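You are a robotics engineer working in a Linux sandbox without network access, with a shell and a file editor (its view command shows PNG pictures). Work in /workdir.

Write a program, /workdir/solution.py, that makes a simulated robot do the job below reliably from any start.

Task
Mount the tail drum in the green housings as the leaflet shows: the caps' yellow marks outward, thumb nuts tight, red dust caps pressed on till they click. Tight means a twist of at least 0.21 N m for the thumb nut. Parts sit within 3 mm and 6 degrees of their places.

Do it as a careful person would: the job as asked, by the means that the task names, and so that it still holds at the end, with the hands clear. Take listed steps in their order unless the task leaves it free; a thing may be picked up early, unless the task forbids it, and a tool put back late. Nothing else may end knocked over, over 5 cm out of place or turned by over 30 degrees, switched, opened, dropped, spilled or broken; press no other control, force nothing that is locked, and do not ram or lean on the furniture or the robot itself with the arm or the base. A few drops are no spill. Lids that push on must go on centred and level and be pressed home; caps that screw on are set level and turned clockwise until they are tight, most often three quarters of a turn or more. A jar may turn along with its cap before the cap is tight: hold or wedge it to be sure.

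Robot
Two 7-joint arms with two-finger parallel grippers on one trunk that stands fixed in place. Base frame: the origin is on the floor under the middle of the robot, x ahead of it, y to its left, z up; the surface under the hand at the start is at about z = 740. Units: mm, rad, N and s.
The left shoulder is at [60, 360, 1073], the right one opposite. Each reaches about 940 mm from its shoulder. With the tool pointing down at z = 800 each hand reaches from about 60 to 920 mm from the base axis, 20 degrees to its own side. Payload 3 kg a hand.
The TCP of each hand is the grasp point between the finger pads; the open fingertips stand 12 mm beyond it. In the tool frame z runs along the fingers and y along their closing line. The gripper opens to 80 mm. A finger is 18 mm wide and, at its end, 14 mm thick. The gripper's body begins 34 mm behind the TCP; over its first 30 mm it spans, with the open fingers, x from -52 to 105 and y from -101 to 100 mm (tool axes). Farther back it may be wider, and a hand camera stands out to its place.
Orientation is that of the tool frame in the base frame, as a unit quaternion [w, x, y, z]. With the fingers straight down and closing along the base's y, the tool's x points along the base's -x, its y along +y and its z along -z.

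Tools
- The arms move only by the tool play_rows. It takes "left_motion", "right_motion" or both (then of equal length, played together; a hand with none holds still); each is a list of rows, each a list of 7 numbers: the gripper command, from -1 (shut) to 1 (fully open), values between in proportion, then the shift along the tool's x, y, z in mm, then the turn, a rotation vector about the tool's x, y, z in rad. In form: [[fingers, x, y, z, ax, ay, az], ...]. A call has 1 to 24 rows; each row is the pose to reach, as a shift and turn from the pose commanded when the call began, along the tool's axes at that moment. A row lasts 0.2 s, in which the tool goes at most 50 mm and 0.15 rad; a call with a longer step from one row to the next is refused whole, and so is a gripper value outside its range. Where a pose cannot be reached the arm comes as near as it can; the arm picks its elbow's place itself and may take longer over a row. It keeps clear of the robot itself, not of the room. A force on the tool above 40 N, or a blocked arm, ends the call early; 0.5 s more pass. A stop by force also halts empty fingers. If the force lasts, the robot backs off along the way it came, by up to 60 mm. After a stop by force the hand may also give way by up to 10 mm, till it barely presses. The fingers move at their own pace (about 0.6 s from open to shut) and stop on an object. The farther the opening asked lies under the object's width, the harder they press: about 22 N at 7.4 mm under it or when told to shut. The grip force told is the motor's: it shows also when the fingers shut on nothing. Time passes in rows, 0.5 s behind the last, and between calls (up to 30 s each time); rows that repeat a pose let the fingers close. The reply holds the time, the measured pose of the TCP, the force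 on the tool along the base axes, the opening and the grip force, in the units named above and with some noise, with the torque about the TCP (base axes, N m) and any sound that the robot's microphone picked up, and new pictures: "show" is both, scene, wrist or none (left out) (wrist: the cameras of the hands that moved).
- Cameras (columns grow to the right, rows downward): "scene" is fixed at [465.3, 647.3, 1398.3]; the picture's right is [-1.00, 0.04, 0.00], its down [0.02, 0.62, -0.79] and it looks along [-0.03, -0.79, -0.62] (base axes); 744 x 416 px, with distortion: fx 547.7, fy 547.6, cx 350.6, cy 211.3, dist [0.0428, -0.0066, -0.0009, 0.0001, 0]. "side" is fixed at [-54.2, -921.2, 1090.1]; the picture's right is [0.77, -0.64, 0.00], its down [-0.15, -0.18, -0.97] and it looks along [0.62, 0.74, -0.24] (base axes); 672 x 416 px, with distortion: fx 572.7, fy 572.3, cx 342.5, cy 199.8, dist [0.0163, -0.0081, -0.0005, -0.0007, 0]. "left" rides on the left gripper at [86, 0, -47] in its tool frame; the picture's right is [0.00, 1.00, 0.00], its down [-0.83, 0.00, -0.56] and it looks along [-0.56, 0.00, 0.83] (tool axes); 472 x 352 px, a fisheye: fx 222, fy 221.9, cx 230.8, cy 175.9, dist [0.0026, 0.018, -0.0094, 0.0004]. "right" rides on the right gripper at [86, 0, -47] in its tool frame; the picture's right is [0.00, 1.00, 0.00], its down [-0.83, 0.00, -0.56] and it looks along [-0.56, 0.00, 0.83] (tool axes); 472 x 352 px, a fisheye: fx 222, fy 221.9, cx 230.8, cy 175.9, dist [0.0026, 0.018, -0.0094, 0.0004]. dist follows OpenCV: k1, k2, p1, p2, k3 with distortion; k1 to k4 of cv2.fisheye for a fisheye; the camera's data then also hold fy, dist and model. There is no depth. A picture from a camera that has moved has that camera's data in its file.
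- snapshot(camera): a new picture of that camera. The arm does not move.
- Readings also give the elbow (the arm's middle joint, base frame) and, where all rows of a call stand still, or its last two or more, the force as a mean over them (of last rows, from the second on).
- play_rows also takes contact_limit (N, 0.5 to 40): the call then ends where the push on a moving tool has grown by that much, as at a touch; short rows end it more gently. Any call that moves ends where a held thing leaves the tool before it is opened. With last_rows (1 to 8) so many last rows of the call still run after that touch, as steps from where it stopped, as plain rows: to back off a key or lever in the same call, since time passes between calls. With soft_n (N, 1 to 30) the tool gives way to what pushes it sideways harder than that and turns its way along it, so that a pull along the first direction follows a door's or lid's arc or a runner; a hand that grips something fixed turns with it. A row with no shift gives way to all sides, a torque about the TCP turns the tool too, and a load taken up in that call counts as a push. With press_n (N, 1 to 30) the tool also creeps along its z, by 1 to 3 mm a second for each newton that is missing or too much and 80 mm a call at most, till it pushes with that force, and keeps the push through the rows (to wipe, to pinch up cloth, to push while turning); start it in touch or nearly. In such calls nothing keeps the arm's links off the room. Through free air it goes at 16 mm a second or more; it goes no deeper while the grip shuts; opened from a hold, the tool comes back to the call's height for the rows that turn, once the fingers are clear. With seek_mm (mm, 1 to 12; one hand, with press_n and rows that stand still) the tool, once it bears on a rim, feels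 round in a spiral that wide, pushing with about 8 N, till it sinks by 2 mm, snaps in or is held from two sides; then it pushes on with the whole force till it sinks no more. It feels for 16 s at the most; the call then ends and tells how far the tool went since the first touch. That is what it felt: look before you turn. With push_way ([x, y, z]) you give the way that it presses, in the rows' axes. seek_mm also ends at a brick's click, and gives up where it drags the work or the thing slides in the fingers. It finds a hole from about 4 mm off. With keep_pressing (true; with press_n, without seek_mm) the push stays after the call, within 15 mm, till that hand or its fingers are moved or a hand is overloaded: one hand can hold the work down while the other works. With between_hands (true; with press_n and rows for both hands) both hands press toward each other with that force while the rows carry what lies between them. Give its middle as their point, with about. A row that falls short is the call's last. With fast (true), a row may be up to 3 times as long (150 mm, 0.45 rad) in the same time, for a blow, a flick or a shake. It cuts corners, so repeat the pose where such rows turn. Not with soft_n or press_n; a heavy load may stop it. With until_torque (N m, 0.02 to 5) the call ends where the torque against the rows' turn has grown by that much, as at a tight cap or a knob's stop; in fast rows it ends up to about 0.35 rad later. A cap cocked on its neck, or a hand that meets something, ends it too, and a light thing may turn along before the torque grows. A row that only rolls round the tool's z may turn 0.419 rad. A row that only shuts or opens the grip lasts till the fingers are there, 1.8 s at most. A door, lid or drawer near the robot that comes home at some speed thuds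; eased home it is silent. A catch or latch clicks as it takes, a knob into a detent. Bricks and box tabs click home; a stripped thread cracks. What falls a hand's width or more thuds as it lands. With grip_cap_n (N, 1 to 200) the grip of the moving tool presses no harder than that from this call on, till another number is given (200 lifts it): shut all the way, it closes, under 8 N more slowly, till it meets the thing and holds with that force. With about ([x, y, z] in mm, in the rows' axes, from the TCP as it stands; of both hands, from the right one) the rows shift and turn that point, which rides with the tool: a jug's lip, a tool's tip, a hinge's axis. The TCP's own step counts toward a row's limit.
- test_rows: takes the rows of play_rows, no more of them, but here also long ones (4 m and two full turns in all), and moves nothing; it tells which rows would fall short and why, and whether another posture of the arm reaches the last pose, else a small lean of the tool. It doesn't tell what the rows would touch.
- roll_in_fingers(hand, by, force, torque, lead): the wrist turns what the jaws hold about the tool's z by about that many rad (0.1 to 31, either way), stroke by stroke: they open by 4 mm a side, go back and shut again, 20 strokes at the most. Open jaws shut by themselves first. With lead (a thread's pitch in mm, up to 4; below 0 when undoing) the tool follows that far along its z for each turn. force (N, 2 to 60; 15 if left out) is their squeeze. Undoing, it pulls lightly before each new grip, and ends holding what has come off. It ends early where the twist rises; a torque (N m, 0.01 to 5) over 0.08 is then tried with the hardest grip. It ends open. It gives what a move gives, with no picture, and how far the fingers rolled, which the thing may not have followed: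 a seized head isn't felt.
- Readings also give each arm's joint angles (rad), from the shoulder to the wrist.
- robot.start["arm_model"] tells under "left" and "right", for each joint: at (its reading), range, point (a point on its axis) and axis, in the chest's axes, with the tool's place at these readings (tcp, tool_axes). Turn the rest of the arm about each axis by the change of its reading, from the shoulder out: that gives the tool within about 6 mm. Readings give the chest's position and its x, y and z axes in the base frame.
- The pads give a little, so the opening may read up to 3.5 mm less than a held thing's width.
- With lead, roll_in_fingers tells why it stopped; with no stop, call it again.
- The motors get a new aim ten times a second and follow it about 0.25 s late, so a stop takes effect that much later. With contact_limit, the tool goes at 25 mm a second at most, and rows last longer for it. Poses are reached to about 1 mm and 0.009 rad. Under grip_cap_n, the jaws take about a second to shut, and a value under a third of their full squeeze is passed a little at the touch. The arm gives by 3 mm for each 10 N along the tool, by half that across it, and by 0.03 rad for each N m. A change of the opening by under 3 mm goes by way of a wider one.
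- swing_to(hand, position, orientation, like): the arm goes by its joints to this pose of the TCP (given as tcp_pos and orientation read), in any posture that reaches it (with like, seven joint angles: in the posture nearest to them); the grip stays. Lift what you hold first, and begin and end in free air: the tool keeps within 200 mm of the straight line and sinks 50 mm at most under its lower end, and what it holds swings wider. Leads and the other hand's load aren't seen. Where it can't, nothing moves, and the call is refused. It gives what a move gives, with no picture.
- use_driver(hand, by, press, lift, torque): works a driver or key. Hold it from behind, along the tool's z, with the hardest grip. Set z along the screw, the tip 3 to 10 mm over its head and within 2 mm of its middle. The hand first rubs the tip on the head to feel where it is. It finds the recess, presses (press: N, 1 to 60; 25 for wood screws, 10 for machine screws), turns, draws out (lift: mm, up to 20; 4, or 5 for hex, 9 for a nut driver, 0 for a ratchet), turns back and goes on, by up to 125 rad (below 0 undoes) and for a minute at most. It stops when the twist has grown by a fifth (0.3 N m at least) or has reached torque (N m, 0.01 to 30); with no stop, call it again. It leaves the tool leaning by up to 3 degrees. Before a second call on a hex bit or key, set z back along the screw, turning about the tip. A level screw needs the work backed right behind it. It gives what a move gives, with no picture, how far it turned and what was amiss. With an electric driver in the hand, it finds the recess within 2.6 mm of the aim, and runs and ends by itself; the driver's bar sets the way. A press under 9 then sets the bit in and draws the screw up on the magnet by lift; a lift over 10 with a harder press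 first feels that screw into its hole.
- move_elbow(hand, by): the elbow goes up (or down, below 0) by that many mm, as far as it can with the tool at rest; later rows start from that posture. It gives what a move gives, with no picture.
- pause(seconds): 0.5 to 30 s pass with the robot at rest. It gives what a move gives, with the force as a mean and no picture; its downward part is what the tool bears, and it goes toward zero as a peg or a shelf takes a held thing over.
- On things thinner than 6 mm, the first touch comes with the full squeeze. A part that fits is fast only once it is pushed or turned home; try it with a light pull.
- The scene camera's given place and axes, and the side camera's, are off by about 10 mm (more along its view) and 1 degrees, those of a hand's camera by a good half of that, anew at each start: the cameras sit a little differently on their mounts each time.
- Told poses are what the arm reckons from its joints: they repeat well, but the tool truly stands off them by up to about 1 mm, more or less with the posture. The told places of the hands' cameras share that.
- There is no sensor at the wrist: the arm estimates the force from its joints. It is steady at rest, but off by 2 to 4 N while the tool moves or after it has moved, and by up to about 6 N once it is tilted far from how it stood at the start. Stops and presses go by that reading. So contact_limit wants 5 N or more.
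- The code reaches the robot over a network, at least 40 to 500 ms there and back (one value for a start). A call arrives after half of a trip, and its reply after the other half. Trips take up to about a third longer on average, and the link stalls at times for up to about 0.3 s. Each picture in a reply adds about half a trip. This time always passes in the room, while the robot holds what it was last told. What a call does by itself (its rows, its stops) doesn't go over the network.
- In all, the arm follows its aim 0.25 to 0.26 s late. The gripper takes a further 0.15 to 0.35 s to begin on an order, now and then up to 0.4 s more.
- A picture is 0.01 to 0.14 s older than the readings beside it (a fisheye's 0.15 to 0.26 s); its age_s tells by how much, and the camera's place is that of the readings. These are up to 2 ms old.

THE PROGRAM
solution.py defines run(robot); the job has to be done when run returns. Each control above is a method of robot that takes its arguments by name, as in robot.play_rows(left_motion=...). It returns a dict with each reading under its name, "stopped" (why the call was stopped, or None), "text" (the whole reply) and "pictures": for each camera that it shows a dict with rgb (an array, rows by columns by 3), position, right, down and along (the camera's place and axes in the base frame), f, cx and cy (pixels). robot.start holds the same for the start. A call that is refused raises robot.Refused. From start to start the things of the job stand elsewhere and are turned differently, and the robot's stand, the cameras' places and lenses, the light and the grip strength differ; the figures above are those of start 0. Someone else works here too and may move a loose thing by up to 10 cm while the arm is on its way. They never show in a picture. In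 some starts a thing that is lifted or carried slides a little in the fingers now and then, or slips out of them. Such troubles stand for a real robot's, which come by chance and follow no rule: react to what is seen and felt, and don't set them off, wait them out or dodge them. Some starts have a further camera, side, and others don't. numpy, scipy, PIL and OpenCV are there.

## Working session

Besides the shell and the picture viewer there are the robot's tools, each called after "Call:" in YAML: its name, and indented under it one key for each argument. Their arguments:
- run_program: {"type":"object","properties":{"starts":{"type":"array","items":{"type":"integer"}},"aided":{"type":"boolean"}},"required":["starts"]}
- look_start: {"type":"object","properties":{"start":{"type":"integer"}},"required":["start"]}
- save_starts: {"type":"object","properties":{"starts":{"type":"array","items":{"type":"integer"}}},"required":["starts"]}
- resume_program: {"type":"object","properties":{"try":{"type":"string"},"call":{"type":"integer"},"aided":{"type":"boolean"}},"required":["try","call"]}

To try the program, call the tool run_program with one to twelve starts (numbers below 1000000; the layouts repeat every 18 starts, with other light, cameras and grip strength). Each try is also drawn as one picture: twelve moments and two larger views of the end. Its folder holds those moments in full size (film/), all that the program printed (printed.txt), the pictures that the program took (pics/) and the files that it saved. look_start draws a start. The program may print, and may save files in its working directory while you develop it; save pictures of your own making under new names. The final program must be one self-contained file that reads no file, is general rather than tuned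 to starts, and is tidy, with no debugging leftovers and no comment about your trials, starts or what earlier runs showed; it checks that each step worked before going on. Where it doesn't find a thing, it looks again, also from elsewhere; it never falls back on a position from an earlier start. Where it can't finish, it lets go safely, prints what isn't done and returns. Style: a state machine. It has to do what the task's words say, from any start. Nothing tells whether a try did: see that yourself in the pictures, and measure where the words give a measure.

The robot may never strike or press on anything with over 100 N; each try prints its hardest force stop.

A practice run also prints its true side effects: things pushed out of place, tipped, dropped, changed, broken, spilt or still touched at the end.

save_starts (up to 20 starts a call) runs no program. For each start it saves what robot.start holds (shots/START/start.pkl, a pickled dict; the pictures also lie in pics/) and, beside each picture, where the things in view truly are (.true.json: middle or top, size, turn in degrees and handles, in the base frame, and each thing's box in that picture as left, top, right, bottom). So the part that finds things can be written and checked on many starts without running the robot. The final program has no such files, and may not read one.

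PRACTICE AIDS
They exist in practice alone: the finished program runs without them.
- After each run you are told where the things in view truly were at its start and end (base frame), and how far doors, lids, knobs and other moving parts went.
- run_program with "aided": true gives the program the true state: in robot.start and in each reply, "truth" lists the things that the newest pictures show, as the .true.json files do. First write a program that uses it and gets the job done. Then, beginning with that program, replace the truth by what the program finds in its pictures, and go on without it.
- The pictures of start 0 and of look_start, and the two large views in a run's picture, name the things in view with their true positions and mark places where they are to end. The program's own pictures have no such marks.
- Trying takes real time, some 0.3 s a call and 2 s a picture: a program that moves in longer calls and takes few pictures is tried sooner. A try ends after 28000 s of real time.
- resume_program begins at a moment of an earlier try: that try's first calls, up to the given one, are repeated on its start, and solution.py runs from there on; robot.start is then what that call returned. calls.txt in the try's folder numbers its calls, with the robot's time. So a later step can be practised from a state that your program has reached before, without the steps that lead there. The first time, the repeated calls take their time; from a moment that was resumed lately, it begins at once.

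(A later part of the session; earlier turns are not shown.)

```bash
cd /workdir; cat src/a_vision.py src/b_shapes.py src/c_parts.py
```

```text
"""Mounts the conveyor tail drum in its housings with two arms and the hand cameras."""
import itertools
from dataclasses import dataclass, field
from enum import Enum
from functools import cached_property, lru_cache

import cv2
import numpy as np
from scipy import ndimage
from scipy.optimize import least_squares
from scipy.spatial.transform import Rotation

DEG = np.pi / 180
EX, EY, EZ = np.eye(3)
HANDS = ("left", "right")
BENCH = 740.0


# ---------------------------------------------------------------- geometry

def unit(v):
    v = np.asarray(v, float)
    return v / (np.linalg.norm(v, axis=-1, keepdims=True) + 1e-12)


def norm(v):
    return float(np.linalg.norm(v))


def turn(rotvec):
    return cv2.Rodrigues(np.asarray(rotvec, float))[0]


def rotvec_of(matrix):
    return Rotation.from_matrix(matrix).as_rotvec()


def ramp(value, zero, one):
    return np.clip((value - zero) / (one - zero), 0, 1)


def wrap(angle):
    return (angle + np.pi) % (2 * np.pi) - np.pi


def heading(v):
    return float(np.arctan2(v[1], v[0]))


def level(angle):
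    return np.array([np.cos(angle), np.sin(angle), 0.0])


def turn_between(a, b):
    """The smallest rotation that takes direction a to direction b."""
    axis = np.cross(a, b)
    return turn(unit(axis) * np.arctan2(norm(axis), np.dot(a, b)))


class Pose:
    """A rigid placement: rotation R and position p."""

    def __init__(self, p=(0, 0, 0), R=np.eye(3)):
        self.p, self.R = np.array(p, float), np.array(R, float)

    def __matmul__(self, other):
        return Pose(self.p + self.R @ other.p, self.R @ other.R)

    def __call__(self, points):
        return np.asarray(points, float) @ self.R.T + self.p

    @property
    def inv(self):
        return Pose(-self.R.T @ self.p, self.R.T)

    @property
    def axis(self):
        return self.R[:, 2]

    def shifted(self, by):
        return Pose(self.p + by, self.R)

    def nudged(self, step):
        """Shifted by step[:3] and turned by step[3:] about its own origin (outer axes)."""
        return Pose(self.p + step[:3], turn(step[3:]) @ self.R)

    @staticmethod
    def along(p, axis):
        """The pose with its z along the axis and its x level."""
        z = unit(axis)
        x = unit(np.cross(EZ, z)) if abs(z[2]) < 0.99 else unit(np.cross(EY, z))
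        return Pose(p, np.column_stack([x, np.cross(z, x), z]))


# ---------------------------------------------------------------- pictures

class View:
    """A fisheye picture of a hand camera, with the poses of the camera and of its tool."""

    def __init__(self, picture):
        self.rgb = np.asarray(picture["rgb"], np.float32)
        u, _, vt = np.linalg.svd(np.array([picture[k] for k in ("right", "down", "along")]).T)
        self.told = self.pose = Pose(picture["position"], u @ vt)
        self.focal = np.array([picture["f"], picture["fy"]])
        self.centre = np.array([picture["cx"], picture["cy"]])
        self.dist = np.array(picture["dist"], float)
        self.tool = None
        self.screens = []

    @cached_property
    def opponent(self):
        """Brightness and two colour differences, in which edges are sought."""
        mix = np.array([[0.3, 0.5, 0.2], [1.5, -1.5, 0], [0.6, 0.6, -1.2]], np.float32)
        return cv2.GaussianBlur(self.rgb, (0, 0), 0.6) @ mix.T

    @cached_property
    def tints(self):
        """How well each pixel matches each material, judged against the bench's own colour."""
        log = np.log(cv2.GaussianBlur(self.rgb, (0, 0), 0.7) + 6)
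        tone = np.stack([log[..., 0] - log[..., 1], log[..., 1] - log[..., 2], log[..., 1]], -1)
        wood = np.array([0.24, 0.39, 4.84], np.float32)
        for width in (0.14, 0.08):
            near = (np.abs(tone - wood) < [width, 1.4 * width, 1]).all(-1)
            if near.mean() > 0.03:
                wood = np.median(tone[near], 0)
        red, yellow, light = np.moveaxis(tone - wood, -1, 0)
        grey = ramp(np.hypot(red + 0.2, yellow + 0.33), 0.24, 0.13)
        glare = ramp(self.rgb[..., :2].min(-1), 225, 245)
        return {
            "wood": ramp(np.hypot(red, 0.7 * (yellow - 0.02)), 0.17, 0.09),
            "brass": np.maximum(ramp(yellow - 1.3 * red, 0.1, 0.24) * ramp(red, -0.3, -0.2), 0.8 * glare),
            "grey": grey,
            "black": grey * ramp(light, -0.15, -0.45),
            "steel": np.maximum(grey, ramp(red, 0.1, 0.2) * ramp(red - yellow, 0.55, 0.35) * ramp(yellow - 1.3 * red, 0.1, 0)),
            "green": ramp(red, -0.27, -0.38) * ramp(yellow, -0.55, -0.42),
            "blue": ramp(yellow, -0.45, -0.62) * ramp(red, -0.18, -0.3),
            "red": ramp(red, 0.25, 0.45) * ramp(red - yellow, 0.3, 0.5),
        }

    def shows(self, points):
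        """Which points are in the picture and not behind the hand."""
        flat = points.reshape(-1, 3)
        shown = self.inside(self.project(flat))
        for shape, place in self.screens:
            shown[shown] = ~shape.blocks(place.inv(self.pose.p), place.inv(flat[shown]), shrink=-0.8)
        return shown.reshape(points.shape[:-1])

    @cached_property
    def clear(self):
        """A map that is 1 where the picture shows the room and not the hand."""
        rows, columns = self.rgb.shape[:2]
        pixels = np.stack(np.meshgrid(np.arange(0.5, columns, 2), np.arange(0.5, rows, 2)), -1)
        return cv2.resize(self.shows(self.pose(self.rays(pixels) * 200)).astype(np.float32), (columns, rows))

    @cached_property
    def bare_wood(self):
        return self.tints["wood"] * self.clear

    def _stretch(self, angle):
        a, k = angle * angle, self.dist
        return 1 + a * (k[0] + a * (k[1] + a * (k[2] + a * k[3])))

    def project(self, points):
        q = (np.asarray(points, float) - self.pose.p) @ self.pose.R
        radius = np.hypot(q[..., 0], q[..., 1]) + 1e-9
        angle = np.minimum(np.arctan2(radius, q[..., 2]), 1.45)
        return q[..., :2] * (angle * self._stretch(angle) / radius)[..., None] * self.focal + self.centre

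    def rays(self, pixels):
        """Unit rays in the camera's own axes."""
        m = (np.asarray(pixels, float) - self.centre) / self.focal
        radius = np.linalg.norm(m, axis=-1) + 1e-12
        angle = radius
        for _ in range(5):
            angle = radius / self._stretch(angle)
        return np.concatenate([m * (np.sin(angle) / radius)[..., None], np.cos(angle)[..., None]], -1)

    def inside(self, pixels, margin=3):
        rows, columns = self.rgb.shape[:2]
        u, v = pixels[..., 0], pixels[..., 1]
        return ((u > margin) & (u < columns - 1 - margin) & (v > margin) & (v < rows - 1 - margin)
                & (np.hypot(u - self.centre[0], v - self.centre[1]) < 1.03 * self.focal[0] - margin))


def sample(image, pixels, how=cv2.INTER_LINEAR):
    """The image's values at pixel positions of any shape."""
    shape = pixels.shape[:-1]
    flat = pixels.reshape(-1, 2).astype(np.float32)
    width = 256
    padded = np.zeros((-(-max(len(flat), 1) // width) * width, 2), np.float32)
    padded[:len(flat)] = flat
    values = cv2.remap(image, padded.reshape(-1, width, 2), None, how, borderMode=cv2.BORDER_REPLICATE)
    return values.reshape(-1, *image.shape[2:])[:len(flat)].reshape(*shape, *image.shape[2:])


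def on_plane(camera, rays, height):
    """Where rays (in the camera's axes) meet the level plane at this height."""
    way = rays @ camera.R.T
    return camera.p + way * ((height - camera.p[2]) / np.minimum(way[..., 2], -1e-3))[..., None]


# ---------------------------------------------------------------- shapes

class Shape:
    """A thing's sharp edges and the boxes and upright cylinders that fill it, in its own axes."""

    def __init__(self):
        self.points, self.tangents = np.zeros((0, 3)), np.zeros((0, 3))
        self.barrels, self.solids = [], []

    def _add(self, points, tangents):
        self.points = np.vstack([self.points, points])
        self.tangents = np.vstack([self.tangents, np.broadcast_to(tangents, points.shape)])
        return self

    def line(self, *corners):
        for a, b in zip(np.array(corners[:-1], float), np.array(corners[1:], float)):
            count = max(1, round(norm(b - a) / 2))
            self._add(a + np.outer((np.arange(count) + 0.5) / count, b - a), unit(b - a))
        return self

    def arc(self, centre, radius, u=EX, v=EY, start=0.0, end=2 * np.pi):
        count = max(6, round((end - start) * np.sqrt(radius) * 2.2))
        angle = start + (end - start) * (np.arange(count)[:, None] + 0.5) / count
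        return self._add(np.array(centre) + radius * (np.cos(angle) * u + np.sin(angle) * v),
                         np.cos(angle) * v - np.sin(angle) * u)

    def box(self, low, high):
        low, high = np.array(low, float), np.array(high, float)
        self.solids.append((False, (low + high) / 2, np.abs(high - low) / 2))
        return self

    def cylinder(self, radius, low, high, chamfer=0.0, at=(0, 0), rims=(0, 1)):
        self.barrels.append((np.array([*at, 0.0]), radius, low + chamfer + 0.5, high - chamfer - 0.5))
        self.solids.append((True, np.array([*at, (low + high) / 2]),
                            np.array([radius - chamfer / 2] * 2 + [(high - low - chamfer) / 2])))
        for rim in rims:
            self.arc([*at, (low + chamfer / 2, high - chamfer / 2)[rim]], radius - chamfer / 2)
        return self

    def ring(self, radius, *heights):
        for height in heights:
            self.arc([0, 0, height], radius)
        return self

    def blocks(self, eye, points, shrink=0.35):
        """Which points are hidden from the eye by this shape."""
        hidden = np.zeros(len(points), bool)
        way = points - eye
        way = np.where(np.abs(way) < 1e-9, 1e-9, way)
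        for is_round, centre, half in self.solids:
            origin, half = eye - centre, half - shrink
            near, far = (-half * np.sign(way) - origin) / way, (half * np.sign(way) - origin) / way
            if is_round:
                a, b = (way[:, :2] ** 2).sum(1), way[:, :2] @ origin[:2]
                square = b * b - a * (origin[:2] @ origin[:2] - half[0] ** 2)
                root = np.sqrt(np.maximum(square, 0))
                near[:, 0], far[:, 0] = (-b - root) / a, (-b + root) / a
            hidden |= np.maximum(near.max(1), 0) < np.minimum(far.min(1), 1)
        return hidden

    def edges(self, eye):
        """Points and tangents of the edges and outlines that the shape shows to the eye."""
        points, tangents = [self.points], [self.tangents]
        for at, radius, low, high in self.barrels:
            distance = norm((eye - at)[:2])
            if distance > radius * 1.05:
                heights = np.linspace(low, high, max(3, round((high - low) / 1.5)))
                for side in (-1, 1):
                    foot = at + radius * level(heading(eye - at) + side * np.arccos(radius / distance))
                    points.append(foot + np.outer(heights, EZ))
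                    tangents.append(np.tile(EZ, (len(heights), 1)))
        points, tangents = np.vstack(points), np.vstack(tangents)
        shown = ~self.blocks(eye, points)
        return points[shown], tangents[shown]

    @cached_property
    def cloud(self):
        """Points that fill the shape, about 4 mm apart."""
        clouds = []
        for is_round, centre, half in self.solids:
            steps = [np.linspace(-h, h, int(h / 2) + 2) for h in half]
            grid = np.stack(np.meshgrid(*steps), -1).reshape(-1, 3)
            if is_round:
                grid[:, :2] *= (half[0] / np.maximum(np.hypot(grid[:, 0], grid[:, 1]), half[0]))[:, None]
            clouds.append(grid + centre)
        return np.vstack(clouds)

    @cached_property
    def bounds(self):
        return self.cloud.min(0), self.cloud.max(0)

    @cached_property
    def core(self):
        """Some sixty points spread through the shape, a little inside its skin."""
        cloud = self.cloud
        picked, distance = [], np.linalg.norm(cloud - cloud.mean(0), axis=1)
        for _ in range(60):
            picked.append(cloud[distance.argmax()])
            distance = np.minimum(distance, np.linalg.norm(cloud - picked[-1], axis=1))
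        return picked - 1.2 * unit(picked - cloud.mean(0))

    def gap(self, points):
        """Each point's distance from the shape, below zero inside it."""
        gaps = []
        for is_round, centre, half in self.solids:
            over = np.abs(points - centre) - half
            if is_round:
                over = np.stack([np.linalg.norm((points - centre)[..., :2], axis=-1) - half[0], over[..., 2]], -1)
            gaps.append(np.linalg.norm(np.maximum(over, 0), axis=-1) + np.minimum(over.max(-1), 0))
        return np.min(gaps, 0)


def shown_edges(shape, pose, view, screens=()):
    """The shape's edges in the base frame that are in the picture and behind no screen."""
    points, tangents = shape.edges(pose.inv(view.pose.p))
    points, tangents = pose(points), tangents @ pose.R.T
    shown = view.shows(points)
    for other, place in screens:
        shown &= ~other.blocks(place.inv(view.pose.p), place.inv(points), shrink=-0.8)
    return points[shown], tangents[shown]


def seek_edges(view, points, tangents, reach):
    """For each point: the image normal, the offset along it of the best edge nearby, its strength."""
    pixels = view.project(points)
    along = unit(view.project(points + 0.2 * tangents) - pixels)
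    normal = along[:, ::-1] * [-1, 1]
    offsets = np.arange(-reach - 1, reach + 1.01, 0.5)
    spots = pixels[:, None] + offsets[:, None] * normal[:, None]
    profile = sum(sample(view.opponent, spots + k * along[:, None]) for k in (-1, 0, 1)) / 3
    slope = np.linalg.norm(profile[:, 2:] - profile[:, :-2], axis=-1)
    inner = slope[:, 1:-1]
    strength = inner / (profile[:, 2:-2, 0] + 60)
    peak = (inner >= slope[:, :-2]) & (inner > slope[:, 2:])
    merit = peak * np.tanh(strength / 0.12) * np.exp(-0.5 * (offsets[2:-2] / (0.6 * reach)) ** 2)
    rows, best = np.arange(len(points)), merit.argmax(1)
    before, top, after = (slope[rows, best + k] for k in range(3))
    fine = 0.25 * (after - before) / np.maximum(2 * top - before - after, 1e-3)
    return normal, offsets[2:-2][best] + np.clip(fine, -0.3, 0.3), strength[rows, best] * peak[rows, best]


@dataclass
class Fit:
    """A fitted pose; support is the share of the expected edges that lie where they should."""
    pose: Pose
    support: float
    count: int


def fit(shape, guess, views, spread, axes=np.eye(3), screens=(), reaches=(5, 4, 3, 2, 1.5, 1.5)):
    """Moves the shape onto the edges in the pictures.

    spread holds how far the guess may be off along (mm) and about (degrees) the given axes.
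    """
    frame = np.kron(np.eye(2), axes)
    prior = frame @ np.diag(1 / (np.array(spread, float) * np.repeat([1, DEG], 3)) ** 2) @ frame.T
    pose, support, count = guess, 0.0, 0
    for reach in reaches:
        slopes, offsets, trusts = [], [], []
        for view in views:
            points, tangents = shown_edges(shape, pose, view, screens)
            if len(points) < 8:
                continue
            normal, offset, strength = seek_edges(view, points, tangents, reach)
            pixels = view.project(points)
            pull = np.stack([((view.project(points + 0.1 * e) - pixels) * normal).sum(1) for e in np.eye(3)], 1) * 10
            slopes.append(np.hstack([pull, np.cross(points - pose.p, pull)]))
            offsets.append(offset)
            trusts.append(np.tanh(strength / 0.06) ** 2)
        if not slopes:
            return Fit(guess, 0.0, 0)
        slope, offset, trust = np.vstack(slopes), np.concatenate(offsets), np.concatenate(trusts)
        count = len(offset)
        moved = np.concatenate([pose.p - guess.p, rotvec_of(pose.R @ guess.R.T)])
        step = np.zeros(6)
        for _ in range(4):
            weight = trust / (1 + ((offset - slope @ step) / (0.35 * reach)) ** 2) ** 2 * 4 / max(1, count / 60)
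            step = np.linalg.solve(slope.T * weight @ slope + prior, slope.T * weight @ offset - prior @ moved)
        support = float(np.mean(trust * np.exp(-0.5 * ((offset - slope @ step) / 0.8) ** 2)))
        pose = pose.nudged(step)
    return Fit(pose, support, count)


# ---------------------------------------------------------------- the parts of the kit

AXIS_HEIGHT = 44.0                  # of the drum's axis and the housings' tops, over the bench
HOUSING_Y, STUD_X, STUD_TOP = 75.8, 46.0, 37.5
GROOVE_Y = 83.3
FLANGE, NIPPLE_TOP = 22.0, 45.5     # over the cap's foot


def base_shape():
    """The plate with both housings; the origin is the middle of the drum's axis, which is y."""
    shape, floor = Shape(), -38.0
    inner, outer = HOUSING_Y - 16, HOUSING_Y + 16
    shape.box([-70, -115, -AXIS_HEIGHT], [70, 115, floor])
    shape.line(*[[70 * a, 115 * b, floor] for a, b in ((1, 1), (1, -1), (-1, -1), (-1, 1), (1, 1))])
    outline = ((58, inner), (13.7, inner), (13.7, 64), (20.2, 64), (20.2, 79), (23.2, 79), (23.2, 87.6),
               (20.2, 87.6), (20.2, outer), (58, outer), (58, inner))
    for b in (-1, 1):
        shape.box([-58, b * inner, floor], [58, b * outer, -23.2])
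        for radius, y in ((13.7, inner), (13.7, 64), (20.2, 79), (20.2, 87.6), (20.2, outer)):
            shape.arc([0, b * y, 0], radius, EX, -EZ, 0, np.pi)
        for y in (inner, outer):
            shape.line([-58, b * y, 0], [-58, b * y, floor], [58, b * y, floor], [58, b * y, 0])
        for a in (-1, 1):
            shape.box([a * 20.2, b * inner, floor], [a * 58, b * outer, 0])
            shape.line(*[[a * x, b * y, 0] for x, y in outline])
            shape.line([a * 58, b * inner, floor], [a * 58, b * outer, floor])
            shape.cylinder(4, 0, STUD_TOP, 0.8, at=(a * STUD_X, b * HOUSING_Y), rims=(1,))
    return shape


def cap_shape():
    """A housing cap; the origin is the middle of its foot, the yellow marks are on its +y side."""
    shape, hump = Shape(), 31.0
    start = np.arcsin(FLANGE / hump)
    waist = hump * np.cos(start)
    for a in (-1, 1):
        shape.box([a * 20, -16, 0], [a * 58, 16, FLANGE]).arc([a * STUD_X, 0, FLANGE], 4.55)
        shape.line(*[[a * x, y, FLANGE] for x, y in ((waist, -16), (58, -16), (58, 16), (waist, 16), (waist, -16))])
        shape.line([a * 21, -16, 0], [a * 58, -16, 0], [a * 58, 16, 0], [a * 21, 16, 0])
        shape.line([a * 58, 11.5, FLANGE], [a * 25, 11.5, FLANGE], [a * 25, 16, FLANGE])
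        shape.arc([0, a * 16, 0], hump, EX, EZ, start, np.pi - start)
        for y in (-16, 16):
            shape.line([a * 58, y, 0], [a * 58, y, FLANGE])
    shape.box([-21, -16, 14], [21, 16, 22.5]).box([-13, -16, 20], [13, 16, 28.5])
    return shape.cylinder(3.1, 36, NIPPLE_TOP, 1, rims=(1,))


def hand_shape(opening):
    """The gripper in its tool's axes."""
    shape, gap = Shape(), opening / 2
    for side in (-1, 1):
        for thick, near, far, low, high in ((9, 0, 14, -10, 12), (9, 3, 19, -17, -9), (10, 8, 26, -25, -16),
                                            (12, 14, 32, -36, -24)):
            shape.box([-thick, side * (gap + near), low], [thick, side * (gap + far), high])
    return shape.box([-33, -101, -34], [33, 101, -110]).box([-52, -35, -34], [33, 35, -110])


CAMERA_BODY = Shape().box([30, -32, -34], [105, 32, -85])
BASE = base_shape()
SIZES = {"drum": (28, 38.2), "shaft": (8, 78), "spacer": (13, 12.5), "bearing": (20, 7), "disc": (23, 4),
         "cap": (58, 16), "nut": (14, 7.5), "dust cap": (7, 8)}     # radius and half length
SHAPES = {
    "drum": Shape().cylinder(28, -38.2, 38.2, 2).ring(22.3, -38.2, 38.2).ring(8, -38.2, 38.2),
    "shaft": Shape().cylinder(8, -78, 78, 1.4, rims=()).ring(8, -76, 76).ring(6.8, -78, 78),
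    "spacer": Shape().cylinder(13, -12.5, 12.5, 0.8).ring(8.4, -12.5, 12.5),
    "bearing": Shape().cylinder(20, -7, 7, 0.9).ring(17, -7, 7).ring(11, -7, 7),
    "disc": Shape().cylinder(23, -4, 4, 0.8),
    "cap": cap_shape(),
    "nut": Shape().cylinder(13.9, -2.8, 7.5, 0.6).ring(4.4, 7.5).cylinder(8, -7.5, -2.8, rims=(0,)),
    "dust cap": Shape().cylinder(6.9, -8, 6).cylinder(4.5, 6, 8, rims=(1,)),
}
```

```bash
cd /workdir; cat src/d_calib.py src/e_find.py
```

```text
# ---------------------------------------------------------------- how a camera really sits

GRAIN_CELL = 0.7


def wood_grain(view, grid):
    """The bench's fine pattern as seen from above, and where the view shows bare wood."""
    pixels = view.project(grid)
    rgb = sample(view.rgb, pixels, cv2.INTER_CUBIC).clip(0) + 1
    grey, soft = rgb.sum(2), cv2.GaussianBlur(rgb, (0, 0), 2)
    fine = cv2.GaussianBlur(grey, (0, 0), 1.0) / cv2.GaussianBlur(grey, (0, 0), 4) - 1
    red, yellow = soft[..., 0] / soft[..., 1], soft[..., 1] / soft[..., 2]
    bare = (red > 1.05) & (red < 1.8) & (yellow > 1.2) & (yellow < 2.6) & (np.abs(fine) < 0.08)
    bare &= view.inside(pixels) & (np.linalg.norm(grid - view.pose.p, axis=-1) < 280)
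    bare = cv2.erode(bare.astype(np.uint8), np.ones((7, 7)))
    return fine * bare, bare


def match_peak(scores):
    """The place of a clear peak in a map of scores, from the map's middle, or None."""
    _, top, _, (x, y) = cv2.minMaxLoc(scores)
    if top < 0.55 or min(x, y) == 0 or max(x, y) == len(scores) - 1:
        return None
    s = scores[y - 1:y + 2, x - 1:x + 2]
    mixed = (s[0, 0] + s[2, 2] - s[0, 2] - s[2, 0]) / 4
    curvature = [[s[1, 0] + s[1, 2] - 2 * top, mixed], [mixed, s[0, 1] + s[2, 1] - 2 * top]]
    fine = np.linalg.lstsq(curvature, [(s[1, 0] - s[1, 2]) / 2, (s[0, 1] - s[2, 1]) / 2], rcond=None)[0]
    return None if np.abs(fine).max() > 1 else np.array([x, y]) - len(scores) // 2 + fine


def grain_tracks(views, centre, reach):
    """Patches of wood that several views show: lists of (view number, ray)."""
    cells, half = 520, 16
    steps = (np.arange(cells) - cells / 2) * GRAIN_CELL
    grid = np.stack([*np.meshgrid(centre[0] + steps, centre[1] + steps), np.full((cells, cells), BENCH)], -1)
    grains, bares = zip(*[wood_grain(view, grid) for view in views])
    whole = [cv2.boxFilter(bare.astype(np.float32), -1, (2 * half + 1,) * 2) > 0.97 for bare in bares]
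    wide, tracks = half + reach, []
    for y, x in itertools.product(range(wide + 1, cells - wide - 1, 22), repeat=2):
        seeing = sorted((k for k in range(len(views)) if whole[k][y, x]),
                        key=lambda k: norm(views[k].pose.p - grid[y, x]))
        spots = [(k, grid[y, x]) for k in seeing[:1]]
        for k in seeing[1:]:
            patch = grains[seeing[0]][y - half:y + half + 1, x - half:x + half + 1]
            around = grains[k][y - wide:y + wide + 1, x - wide:x + wide + 1]
            shift = match_peak(cv2.matchTemplate(around, patch, cv2.TM_CCOEFF_NORMED))
            if shift is not None:
                spots.append((k, grid[y, x] + GRAIN_CELL * np.append(shift, 0)))
        if len(spots) > 1:
            tracks.append([(k, views[k].rays(views[k].project(spot))) for k, spot in spots])
    return tracks


def mount_error(views, centre):
    """The camera's true pose in its told one, from how the wood moves between views, or None."""
    scale, guess = np.repeat([1, 0.01], 3), np.zeros(6)
    for reach, jitter in ((30, False), (8, False), (4, True)):
        tracks = grain_tracks(views, centre, reach)
        if len(tracks) < 25:
            return None
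        track = np.array([n for n, spots in enumerate(tracks) for _ in spots])
        source = np.array([k for spots in tracks for k, _ in spots])
        rays = np.array([ray for spots in tracks for _, ray in spots])

        def misfit(x):
            spots, nearness = np.zeros((len(rays), 2)), np.zeros((len(rays), 1))
            for k, view in enumerate(views):
                camera = view.told @ Pose().nudged(x[:6] * scale)
                if jitter:
                    camera = camera.nudged(x[6 * k + 6:6 * k + 12] * scale)
                hits = on_plane(camera, rays[source == k], BENCH)
                spots[source == k] = hits[:, :2]
                nearness[source == k] = 200 / np.linalg.norm(hits - camera.p, axis=1, keepdims=True)
            means = np.stack([np.bincount(track, column) for column in spots.T], 1) / np.bincount(track)[:, None]
            return np.concatenate([((spots - means[track]) * nearness / (0.15 if jitter else 0.4)).ravel(),
                                   x[:6] / np.repeat([8, 1.5], 3),
                                   (x[6:].reshape(-1, 6) / np.repeat([0.3, 0.15], 3)).ravel()])

        start = np.concatenate([guess, np.zeros(6 * len(views) * jitter)])
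        best = least_squares(misfit, start, loss="cauchy" if jitter else "soft_l1", f_scale=1.5, max_nfev=30)
        guess = best.x[:6]
        error = Pose().nudged(guess * scale)
        for view in views:
            view.pose = view.told @ error
    well_seen = np.sum(np.bincount(source) >= 10) >= 4
    return error if well_seen and np.median(np.abs(best.fun[:2 * len(rays)])) < 1.5 else None


# ---------------------------------------------------------------- finding things

COUNTS = {"drum": 1, "shaft": 1, "spacer": 2, "bearing": 2, "disc": 2, "cap": 2, "nut": 4, "dust cap": 2}
TINTS = {"drum": "black", "shaft": "grey", "spacer": "brass", "bearing": "steel", "disc": "blue",
         "cap": "green", "nut": "brass", "dust cap": "red"}
# How a part can rest: the height of its origin over the bench, and whether its z is upright.
RESTS = {
    "drum": ((28, False), (46.5, False)),
    "shaft": ((28, False), (8, False)),
    "spacer": ((13, False), (12.5, True)),
    "bearing": ((20, False), (7, True)),
    "disc": ((40, False), (4, True)),
    "cap": ((0, True),),
    "nut": ((7.5, True),),
    "dust cap": ((8, True),),
}
CELL = 3.0
FAN = np.array([level(angle)[:2] for angle in np.arange(20) * np.pi / 10])


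@dataclass(eq=False)
class Part:
    """A part of the kit where it was last seen."""
    kind: str
    pose: Pose
    merit: float = 1.0
    failed: list = field(default_factory=list)      # tool poses at which taking it did not work

    @property
    def shape(self):
        return SHAPES[self.kind]

    @property
    def upright(self):
        return abs(self.pose.axis[2]) > 0.7

    @property
    def round(self):
        """Whether the part is the same from all sides."""
        return not has_yaw(self.kind, self.upright)

    def misses(self, tool):
        """A cost for the failed tries that had the fingers about where this tool pose has them."""
        return 3.0 * sum(norm(other.p - tool.p) < 8 and abs(other.R[:, 1] @ tool.R[:, 1]) > 0.9 for other in self.failed)


def resting(kind, spot, height, upright, yaw):
    place = [spot[0], spot[1], BENCH + height]
    return Pose(place, turn(yaw * EZ)) if upright else Pose.along(place, level(yaw))


def floor_grid(centre, half):
    xs, ys = (c + np.arange(-h, h + 1, CELL) for c, h in zip(centre, half))
    return np.stack([*np.meshgrid(xs, ys, indexing="ij"), np.full((len(xs), len(ys)), BENCH)], -1)


def plan_view(views, points, tints):
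    """The tints at the points as the views agree on them, the nearer views counting more."""
    total, weights = np.zeros((*points.shape[:-1], len(tints))), np.full(points.shape[:-1], 1e-3)
    for view in views:
        pixels = view.project(points)
        weight = sample(view.clear, pixels) * (250 / np.linalg.norm(points - view.pose.p, axis=-1).clip(200)) ** 4
        total += weight[..., None] * np.stack([sample(view.tints[tint], pixels) for tint in tints], -1)
        weights += weight
    return np.moveaxis(total / weights[..., None], -1, 0).astype(np.float32)


def best_views(views, point, count=4):
    """The nearest views that show this place."""
    around = point + np.array([[0, 0, 0], [12, 0, 0], [-12, 0, 0], [0, 12, 0], [0, -12, 0]])
    showing = [view for view in views if sample(view.clear, view.project(around)).mean() > 0.7]
    showing.sort(key=lambda view: norm(view.pose.p - point))
    return [view for view in showing[:count] if norm(view.pose.p - point) < 1.6 * norm(showing[0].pose.p - point)]


def outline(pixels, margin):
    """Evenly spread points on the convex outline of each set of pixels, moved out by the margin."""
    corners = np.take_along_axis(pixels, (pixels @ FAN.T).argmax(1)[..., None], 1) + margin * FAN
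    corners = np.concatenate([corners, corners[:, :1]], 1)
    run = np.linalg.norm(np.diff(corners, axis=1, prepend=corners[:, :1]), axis=-1).cumsum(1)
    lanes = 2 * np.arange(len(pixels))[:, None]
    known, wanted = (run / run[:, -1:] + lanes).ravel(), np.arange(0.5, 40) / 40 + lanes
    return np.stack([np.interp(wanted, known, corners[..., k].ravel()) for k in (0, 1)], -1)


def colour_match(kind, poses, views):
    """For each pose: how much more of the part's colour lies in its outline than round it, and the wood round it."""
    points = np.array([pose(SHAPES[kind].core) for pose in poses])
    sums = np.zeros((5, len(poses)))
    for view in views:
        pixels = view.project(points)
        around = outline(pixels, 1.5 + 3 * view.focal[0] / norm(view.pose.p - poses[0].p))
        inner, outer = sample(view.clear, pixels), sample(view.clear, around)
        own = view.tints[TINTS[kind]]
        sums += [(sample(own, pixels) * inner).sum(1), inner.sum(1), (sample(own, around) * outer).sum(1),
                 (sample(view.tints["wood"], around) * outer).sum(1), outer.sum(1)]
    return sums[0] / (sums[1] + 3) - sums[2] / (sums[4] + 1), sums[3] / (sums[4] + 1)


def has_yaw(kind, upright):
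    return kind == "cap" or not upright


def footprint_peaks(kind, rest, grid, views):
    """Places and yaws at which the part's footprint matches its colour in the plan view, the best first."""
    own = plan_view(views, grid + EZ * (rest[0] or FLANGE), [TINTS[kind]])[0]
    shape = SHAPES[kind]
    reach = CELL * (np.abs(shape.core).max() // CELL + 6)
    window = floor_grid((0, 0), (reach, reach)) + EZ * (rest[0] or FLANGE - 3)
    yaws, scores = np.arange(0, 180, 7.5) * DEG if has_yaw(kind, rest[1]) else [0.0], []
    for yaw in yaws:
        gap = shape.gap(resting(kind, (0, 0), *rest, yaw).inv(window))
        inner, outer = ramp(gap, 1.5, -1.5), ramp(gap, 2, 5) * ramp(gap, 14, 11)
        scores.append(cv2.filter2D(own, -1, (inner / inner.sum() - outer / outer.sum()).astype(np.float32)))
    score, turned = np.max(scores, 0), np.argmax(scores, 0)
    peaks = map(tuple, np.argwhere((score == ndimage.maximum_filter(score, 9)) & (score > 0.12)))
    return [(grid[peak], yaws[turned[peak]]) for peak in sorted(peaks, key=lambda peak: -score[peak])]


def slide_onto(kind, rest, spot, yaw, views):
    """The resting pose near this spot and yaw whose outline best holds the part's colour."""
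    yaws = (0, -1, 1) if has_yaw(kind, rest[1]) else (0,)
    moves = np.array(list(itertools.product((0, -1, 1), (0, -1, 1), yaws))) * [3, 3, 8 * DEG]
    state = np.array([spot[0], spot[1], yaw])
    for share in (1, 0.7, 0.5, 0.3):
        trials = state + moves * share
        poses = [resting(kind, trial, *rest, trial[2]) for trial in trials]
        contrast, wood = colour_match(kind, poses, views)
        best = contrast.argmax()
        state = trials[best]
    return poses[best], contrast[best] * ramp(wood[best], 0, 0.6)


def marks_outward(pose, views):
    """The cap's pose, turned end for end if its yellow marks are on the other side."""
    strip = np.array([[x, 13.7, FLANGE] for x in (-54, -46, -38, -30, 30, 38, 46, 54)])
    options = [pose, Pose(pose.p, pose.R @ turn(np.pi * EZ))]
    return max(options, key=lambda option: plan_view(views, option(strip), ["brass"]).mean())


def fit_resting(kind, guess, views, off=3.0):
    """Fits a part that rests at a known height."""
    upright = abs(guess.axis[2]) > 0.7
    if kind == "cap":
        guess = marks_outward(guess, views)
    swing = 0.01 if upright and kind != "cap" else 2.5 * off
    return fit(SHAPES[kind], guess, views, [off, off, 0.4, 0.3, 0.3, swing])


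def appraise(kind, guess, views, off=3.0):
    """The part as fitted near the guess, with a merit from its colour and its edges."""
    result = fit_resting(kind, guess, views, off)
    contrast, wood = colour_match(kind, [result.pose], views)
    return Part(kind, result.pose, float(np.sqrt(max(contrast[0], 0) * ramp(wood[0], 0, 0.6)) * result.support))


def find_parts(kind, views, centre, half, ignore=lambda spot: False):
    """Parts of one kind in a rectangle of the bench, the likeliest first."""
    grid, found = floor_grid(centre, half), []
    for rest in RESTS[kind]:
        trials = []
        for spot, yaw in [peak for peak in footprint_peaks(kind, rest, grid, views) if not ignore(peak[0])][:24]:
            near = best_views(views, spot + EZ * rest[0])
            if near:
                trials.append((*slide_onto(kind, rest, spot, yaw, near), yaw, near))
        for pose, colour, yaw, near in sorted(trials, key=lambda trial: -trial[1])[:2 * COUNTS[kind] + 4]:
            if colour > 0.1:
                guesses = [pose]
                if kind in ("spacer", "bearing") and not rest[1]:
                    guesses += [slide_onto(kind, rest, pose.p, yaw + k * 36 * DEG, near)[0] for k in range(1, 5)]
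                found += [appraise(kind, guess, near) for guess in guesses]
    return distinct(found)


def distinct(parts):
    """The parts without the poorer of any two that would fill the same room."""
    kept = []
    for part in sorted(parts, key=lambda part: -part.merit):
        points = part.pose(part.shape.core)
        if not any(np.mean(other.shape.gap(other.pose.inv(points)) < 3) > 0.2 for other in kept):
            kept.append(part)
    return kept


def find_base(views):
    """The base plate with its two housings, its y toward the robot's left."""
    grid = floor_grid((550, 0), (400, 500))
    green, grey = plan_view(views, grid + EZ * (AXIS_HEIGHT - 8), ["green", "grey"])
    kernel_grid, best = floor_grid((0, 0), (120, 120)), (0, None)
    for yaw in np.arange(-88, 90, 4) * DEG:
        x, y, _ = np.abs(np.moveaxis(kernel_grid @ turn(yaw * EZ), -1, 0))
        housings, plate = (x < 58) & (np.abs(y - HOUSING_Y) < 16), (x < 45) & (y < 35)
        score = (cv2.filter2D(green, -1, housings.astype(np.float32) / housings.sum())
                 * cv2.filter2D(grey, -1, plate.astype(np.float32) / plate.sum()))
        if score.max() > best[0]:
            best = score.max(), Pose(grid.reshape(-1, 3)[score.argmax()] + EZ * AXIS_HEIGHT, turn(yaw * EZ))
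    if best[0] < 0.3:
        return None
    near = best_views(views, best[1].p, 6)
    return fit(BASE, best[1], near, [6, 6, 0.5, 0.2, 0.2, 4], reaches=(8, 6, 4, 3, 2, 1.5))
```

```bash
cd /workdir; cat src/f_arm.py src/g_bench.py
```

```text
# ---------------------------------------------------------------- the arms

DOWN = np.diag([-1.0, 1.0, -1.0])
CRUISE = BENCH + 170        # height of the tool between places
TOUCH = 7.0                 # the push that counts as a touch, in N
FULL_STRETCH = 716.0        # from the shoulder to the wrist


class Trouble(Exception):
    """A step did not work out."""


def down(yaw, pitch=0.0, roll=0.0):
    """A tool pointing down; with no yaw its camera is on the robot's side."""
    return turn(yaw * EZ) @ turn(pitch * EY) @ turn(roll * EX) @ DOWN


def between(start, goal, step=45.0, angle=0.14):
    """Poses on the straight way to the goal, one for each row."""
    shift, spin = goal.p - start.p, rotvec_of(goal.R @ start.R.T)
    count = int(max(norm(shift) / step, norm(spin) / angle)) + 1
    return [start.nudged(np.concatenate([shift, spin]) * k / count) for k in range(1, count + 1)]


class Link:
    """The line to the robot, and its latest reply."""

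    def __init__(self, robot):
        self.robot, self.reply, self.sounds = robot, robot.start, ""

    @property
    def snapped(self):
        return "snap" in self.sounds or "click" in self.sounds

    def call(self, control, **arguments):
        try:
            self.reply = getattr(self.robot, control)(**arguments)
        except self.robot.Refused as refusal:
            raise Trouble(f"the robot refused a move: {refusal}") from None
        self.sounds += " ".join(line for line in self.reply["text"].splitlines() if line.startswith("heard"))
        return self.reply

    def play(self, paths, look=False, **options):
        """Takes each arm through its poses, together; gives the arms' views at the end if asked."""
        count = max(map(len, paths.values())) + 2 * look
        paths = {arm: path + path[-1:] * (count - len(path)) for arm, path in paths.items()}
        origins = {arm: arm.pose for arm in paths}
        for first in range(0, count, 24):
            motions = {f"{arm.side}_motion": arm.rows(origins[arm], path[first:first + 24])
                       for arm, path in paths.items()}
            show = {"show": "wrist"} if look and first + 24 >= count else {}
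            self.call("play_rows", **motions, **show, **options)
            for arm in paths:
                arm.mind_load()
            if self.reply["stopped"] and not options:
                raise Trouble(f"a move was {self.reply['stopped']}")
            if self.reply["stopped"]:
                break
            origins = {arm: path[first:first + 24][-1] for arm, path in paths.items()}
        return [arm.look() for arm in paths] if look else None


class Arm:
    """One arm with its gripper and camera."""

    def __init__(self, link, side):
        self.link, self.side = link, side
        self.sign = 1 if side == "left" else -1
        chest = Pose(link.reply["chest position"], np.array(link.reply["chest axes"]).T)
        self.shoulder = chest([60, 360 * self.sign, 0])
        self.home = Pose([330, 450 * self.sign, BENCH + 270], down(-20 * DEG * self.sign))
        self.grip, self.held, self.held_width = 1.0, None, 0.0
        self.mounts, self.camera_error = [], Pose()
        self.sighting = None, None

    def reading(self, name):
        return self.link.reply[f"{self.side}_{name}"]

    @property
    def told(self):
        return Pose(self.reading("tcp_pos"), Rotation.from_quat(np.roll(self.reading("orientation"), -1)).as_matrix())

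    @property
    def pose(self):
        """The tool's pose; a picture's camera pose tells it more steadily than the joints do."""
        reply, view = self.sighting
        return view.tool if reply is self.link.reply else self.told

    @property
    def width(self):
        return self.reading("gripper_width")

    @property
    def mount(self):
        """The camera's told pose in the tool's axes."""
        turns = Rotation.from_matrix([mount.R for mount in self.mounts])
        return Pose(np.mean([mount.p for mount in self.mounts], 0), turns.mean().as_matrix())

    def look(self):
        """The view from where the hand is now."""
        reply = self.link.reply
        if self.sighting[0] is not reply:
            pictures = reply.get("pictures") or {}
            if self.side not in pictures:
                pictures = self.link.robot.snapshot(camera=self.side)["pictures"]
            view = View(pictures[self.side])
            if len(self.mounts) < 24:
                self.mounts.append(self.told.inv @ view.told)
            view.pose, view.tool = view.told @ self.camera_error, view.told @ self.mount.inv
            view.screens = [(hand_shape(self.width), view.tool)]
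            if self.held:
                view.screens.append((self.held.shape, view.tool @ self.held.pose))
            self.sighting = reply, view
        return self.sighting[1]

    def rows(self, origin, poses):
        steps = [origin.inv @ pose for pose in poses]
        return [[float(x) for x in (self.grip, *step.p, *rotvec_of(step.R))] for step in steps]

    def spare_yaw(self, tool):
        """The tool's yaw, counted from the middle of the range that the wrist has at this place."""
        return wrap(heading(-tool.R[:, 0]) - heading(tool.p - self.shoulder) + self.sign * 45 * DEG)

    def stretch(self, tool):
        """How far the wrist must be from the shoulder for this tool pose."""
        flange = tool([0, 0, -207]) - self.shoulder
        return float(np.hypot(flange @ tool.axis, norm(np.cross(flange, tool.axis)) - 88))

    def reaches(self, tool):
        return self.stretch(tool) < FULL_STRETCH and abs(self.spare_yaw(tool)) < 155 * DEG

    def nearest(self, tool):
        """This tool pose, drawn toward the shoulder until it is within easy reach."""
        while self.stretch(tool) > FULL_STRETCH - 20:
            tool = tool.shifted(5 * unit((self.shoulder - tool.p) * [1, 1, 0]))
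        return tool

    def way(self, start, goal, step=45.0):
        """Poses on a straight line to the goal, turning the way round that the wrist allows."""
        yaws = [heading(-tool.R[:, 0]) for tool in (start, goal)]
        swing = (self.spare_yaw(goal) - self.spare_yaw(start)
                 + wrap(heading(goal.p - self.shoulder) - heading(start.p - self.shoulder)))
        first, last = (turn(-yaw * EZ) @ tool.R for yaw, tool in zip(yaws, (start, goal)))
        lean = rotvec_of(last @ first.T)
        count = int(max(norm(goal.p - start.p) / step, (abs(swing) + norm(lean)) / 0.14)) + 1
        return [Pose(start.p + (goal.p - start.p) * share, turn((yaws[0] + swing * share) * EZ) @ turn(lean * share) @ first)
                for share in np.arange(1, count + 1) / count]

    def route(self, goal, height=CRUISE, step=45.0):
        """Poses that go up to a safe height, across and down to the goal."""
        start = self.pose
        rise = start.shifted(EZ * max(0, height - start.p[2]))
        above = goal.shifted(EZ * max(0, height - goal.p[2]))
        path = between(start, rise, step) if height > start.p[2] + 2 else []
        path += self.way(path[-1] if path else start, above, step)
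        return path + (between(above, goal, step) if height > goal.p[2] else [])

    def play(self, path, look=False, **options):
        views = self.link.play({self: path}, look, **options)
        return views[0] if look else None

    def move(self, goal, step=45.0, look=False, **options):
        return self.play(between(self.pose, goal, step), look, **options)

    def travel(self, goal, height=CRUISE, look=False, step=45.0):
        view = self.play(self.route(goal, height, step), look)
        if norm(self.pose.p - goal.p) > 10 or norm(rotvec_of(self.pose.R @ goal.R.T)) > 0.1:
            raise Trouble(f"the {self.side} hand did not get to where it was sent")
        return view

    def rise(self):
        """Lifts the tool straight up out of the work."""
        if self.pose.p[2] < CRUISE - 5:
            self.move(self.pose.shifted((CRUISE - self.pose.p[2]) * EZ), step=20)

    def feel(self, goal, force=TOUCH, look=False):
        """Moves slowly to the goal, but no farther than to a push of this force."""
        return self.move(goal, 5, look, contact_limit=force)

    def set_opening(self, opening):
        self.grip = float(np.clip(opening / 40 - 1, -1, 1))

    def fingers(self, opening, look=False):
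        """Opens or shuts the fingers with the tool at rest."""
        self.set_opening(opening)
        return self.play([self.pose] * 2, look)

    def take_up(self, part):
        """Notes that the fingers hold this part; its pose is in the tool's axes."""
        self.held, self.held_width = part, self.width

    def let_go(self, play=4.5):
        self.held = None
        self.fingers(self.width + 1 + 2 * play)

    def mind_load(self):
        if self.held and self.width < self.held_width - 4:
            kind, self.held = self.held.kind, None
            raise Trouble(f"the {kind} slipped out of the fingers")

    def check_hold(self, view, screens=()):
        """The held part's pose in the tool's axes as this view shows it, allowing for a slide in the fingers."""
        held, tool = self.held, view.tool
        view.screens = view.screens[:1]
        best = fit(held.shape, tool @ held.pose, [view], [0.4, 0.6, 0.4, 0.1, 0.5, 0.1], tool.R, screens, (3, 2, 1.5, 1.5))
        if best.support < 0.85 * held.merit:
            guesses = [tool @ held.pose.nudged(np.array([0, 0, drop, 0, tilt * DEG, 0]))
                       for drop in (0, 4, 8) for tilt in (0, -8, 8, -16, 16)]
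            slid = max((fit(held.shape, guess, [view], [2.5, 0.6, 2.5, 0.1, 5, 0.1], tool.R, screens) for guess in guesses),
                       key=lambda result: result.support)
            if slid.support > best.support + 0.1:
                best, held.pose = slid, tool.inv @ slid.pose
            held.merit = max(best.support, 0.5)
        view.screens.append((held.shape, best.pose))
        return tool.inv @ best.pose


# ---------------------------------------------------------------- what lies on the bench, and how to take it

PLAY = 4.5                  # between an open finger and what it is to take
FLAT_PITCH = 30 * DEG       # of a tool that takes a flat-lying ring to thread it
RINGS = ("spacer", "bearing")
# How far over a part's origin the TCP may be, the best first: across a lying part, by its faces, round an upright one.
ACROSS = {"drum": (2, 6), "shaft": (2, 6), "spacer": (1, 7), "bearing": (0, 5.5)}
BY_FACES = {"spacer": (4, 13), "bearing": (8, 19), "disc": (26,)}
UPRIGHT = {"spacer": (10,), "bearing": (0,), "disc": (0,), "cap": (28, 32), "nut": (12,), "dust cap": (6, 11)}
# The cardboard trays look like the bench. Each runs from under its part toward the robot's left.
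TRAYS = {
    "shaft": Shape().box([-26, -95, 0], [26, 210, 3]).box([-24, -66, 0], [24, -50, 30])
    .box([-24, 50, 0], [24, 66, 30]).box([-26, 125, 0], [26, 195, 30]),
    "disc": Shape().box([-28, -12, 0], [28, 122, 3]).box([-20, -9, 0], [20, 9, 32])
    .box([-20, 36, 0], [20, 58, 30]).box([-15, 90, 0], [15, 112, 24]),
}


@lru_cache
def hand_points(opening):
    """Points on the fingers and on the underside of the hand."""
    cloud = np.vstack([hand_shape(opening).cloud, CAMERA_BODY.cloud[::2]])
    return cloud[cloud[:, 2] > -34.5][::2]


@dataclass
class Grasp:
    """A way to take a part: the tool's pose, the part's width between the pads, and how awkward it is."""
    arm: Arm
    part: Part
    tool: Pose
    width: float
    cost: float

    @property
    def opening(self):
        return min(80.0, self.width + 2 * PLAY)


def holds(part, to_mount):
    """Tool poses for a part, with its width and a small cost; only some hold it as it has to be mounted."""
    kind, (radius, half) = part.kind, SIZES[part.kind]
    leans = [(0, 0)] if to_mount else [(0, 0), (15 * DEG, 0), (-15 * DEG, 0)]
    opposite, ways = np.array([0, np.pi]), []
    if kind == "cap":
        ways.append((heading(part.pose.R[:, 0]) + opposite, 2 * half, UPRIGHT[kind], leans))
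    elif part.upright:
        leans = [(FLAT_PITCH, 0)] if to_mount and kind in RINGS else leans
        ways.append((np.arange(0, 360, 15) * DEG, 2 * radius, UPRIGHT[kind], leans))
    else:
        yaws = heading(part.pose.axis) + opposite
        if kind in ACROSS:
            ways.append((yaws, 2 * radius, ACROSS[kind], leans + [(0, roll * DEG) for roll in (-20, -10, 10, 20)]))
        if kind == "disc" or (kind in BY_FACES and not to_mount):
            ways.append((yaws + np.pi / 2, 2 * half, BY_FACES[kind], leans))
    for yaws, width, heights, leans in ways:
        for yaw, height, (pitch, roll) in itertools.product(yaws, heights, leans):
            tool = Pose(part.pose.p - height * down(yaw, 0, roll)[:, 2], down(yaw, pitch, roll))
            dip = BENCH + 2.5 - tool(hand_points(width + 2 * PLAY))[:, 2].min()
            if dip <= 0 or not roll:
                yield tool.shifted(max(dip, 0) * EZ), width, 0.15 * (height - heights[0]) + 2 * abs(pitch) + 2 * abs(roll)


class Bench:
    """The base, the parts that are mounted on it, and the loose things round it."""

    def __init__(self, base):
        self.base = base
        self.mounted = set()        # the seats that are filled
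        self.loose, self.trays, self.views = [], [], []

    def level_base(self):
        self.base = Pose([*self.base.p[:2], BENCH + AXIS_HEIGHT], turn(heading(self.base.R[:, 0]) * EZ))

    def lying(self, kind):
        return [part for part in self.loose if part.kind == kind]

    def on_seats(self, but=None):
        return [(SHAPES[seat.kind], self.base @ seat.pose) for seat in self.mounted if seat != but]

    def on_base(self, spot):
        return bool((np.abs(self.base.inv(spot)[:2]) < [70, 115]).all())

    def take_stock(self, views, wanted):
        """Finds loose parts anew; wanted tells the kinds, and how many of each there should be."""
        self.views = (list(views) + self.views)[:8]
        others = [part for part in self.loose if part.kind not in wanted]
        middle = self.base.p[:2] - [70, 0]
        found = distinct(others + [part for kind in wanted if wanted[kind] > 0
                                   for part in find_parts(kind, views, middle, (300, 480), self.on_base)])
        self.loose = others + [part for kind in wanted for part in
                               [part for part in found if part.kind == kind and part.merit > 0.12][:wanted[kind]]]
        for part in self.loose:
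            self.note_tray(part)

    def remember(self, views):
        """Keeps the latest close views beside those of the survey."""
        self.views = self.views[:8] + (self.views[8:] + views)[-6:]

    def find_again(self, part, views):
        """The part as found within a hand's breadth of where it was, or None."""
        self.remember(views)
        others = [other for other in self.loose if other is not part]
        found = [seen for seen in find_parts(part.kind, views, part.pose.p[:2], (150, 150), self.on_base)
                 if seen.merit > 0.2 and all(norm(seen.pose.p - other.pose.p) > 10 for other in others)]
        return found[0] if found else None

    def note_tray(self, part):
        if part.kind in TRAYS and part.pose.p[2] > BENCH + 20:
            leftward = heading(part.pose.axis * np.sign(part.pose.axis[1]))
            place = Pose([*part.pose.p[:2], BENCH], turn((leftward - np.pi / 2) * EZ))
            self.trays = [tray for tray in self.trays if norm(tray[1].p - place.p) > 30] + [(TRAYS[part.kind], place)]

    def room(self, points, but=()):
        """How far each point is from the nearest known thing, up to 60 mm."""
        gaps = np.full(len(points), 60.0)
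        loose = [(part.shape, part.pose) for part in self.loose if part not in but]
        for shape, pose in [(BASE, self.base)] + self.on_seats() + self.trays + loose:
            local = pose.inv(points)
            near = ((local > shape.bounds[0] - 60) & (local < shape.bounds[1] + 60)).all(1)
            gaps[near] = np.minimum(gaps[near], shape.gap(local[near]))
        return gaps

    def blindness(self, points):
        """A cost for the points at the back of the bench behind which no picture shows bare wood."""
        points = points[::5]
        seen = np.max([sample(view.bare_wood, view.project(points)) for view in self.views], 0) > 0.5
        at_back = (points[:, 0] > self.base.p[0] - 100) & (points[:, 2] > BENCH + 25)
        return 25 * np.mean(at_back & ~seen & (self.room(points) > 25))

    @staticmethod
    def strain(arm, tool):
        """A cost for a tool pose near the end of the arm's reach or of its wrist's range."""
        if not arm.reaches(tool):
            return np.inf
        return 2 * ramp(arm.stretch(tool), 680, FULL_STRETCH) + (arm.spare_yaw(tool) / 2) ** 2

    def awkwardness(self, arm, tool, opening, but=()):
        """Zero for a tool pose with room and reach to spare, above 5 where the hand would touch something."""
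        if not arm.reaches(tool):
            return np.inf
        points = tool(hand_points(opening))
        return self.strain(arm, tool) + max(0, 6 - self.room(points, but).min()) + self.blindness(points)

    def grasps(self, parts, arms, to_mount=True, gone=()):
        """All the ways for these arms to take one of these parts, the best first, as if some things were gone."""
        grasps = [Grasp(arm, part, *hold) for part in parts for arm in arms for hold in holds(part, to_mount)]
        for grasp in grasps:
            grasp.cost += (self.awkwardness(grasp.arm, grasp.tool, grasp.opening, [grasp.part, *gone])
                           + grasp.part.misses(grasp.tool) + 0.7 * arms.index(grasp.arm))
        return sorted((grasp for grasp in grasps if np.isfinite(grasp.cost)), key=lambda grasp: grasp.cost)

    def free_spots(self, radius, arms, toward):
        """Places of bare bench for a thing of this radius that all these arms reach, the best first."""
        spots = floor_grid(self.base.p[:2] - [50, 0], (210, 400))[::4, ::4].reshape(-1, 3)
        spots = spots[[all(arm.stretch(Pose(spot + 20 * EZ, DOWN)) < 690 for arm in arms) for spot in spots]]
        ring = np.array([level(angle) * (radius + out) for angle in np.arange(12) * 30 * DEG for out in (-10, 10, 25)])
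        wood = plan_view(self.views, spots[:, None] + ring, ["wood"])[0].mean(1)
        score = (np.minimum(self.room(spots + 2 * EZ) - radius, 30) + 0.4 * self.room(spots + 70 * EZ)
                 + 60 * wood + 0.03 * spots @ toward)
        return spots[np.argsort(-score)]
```

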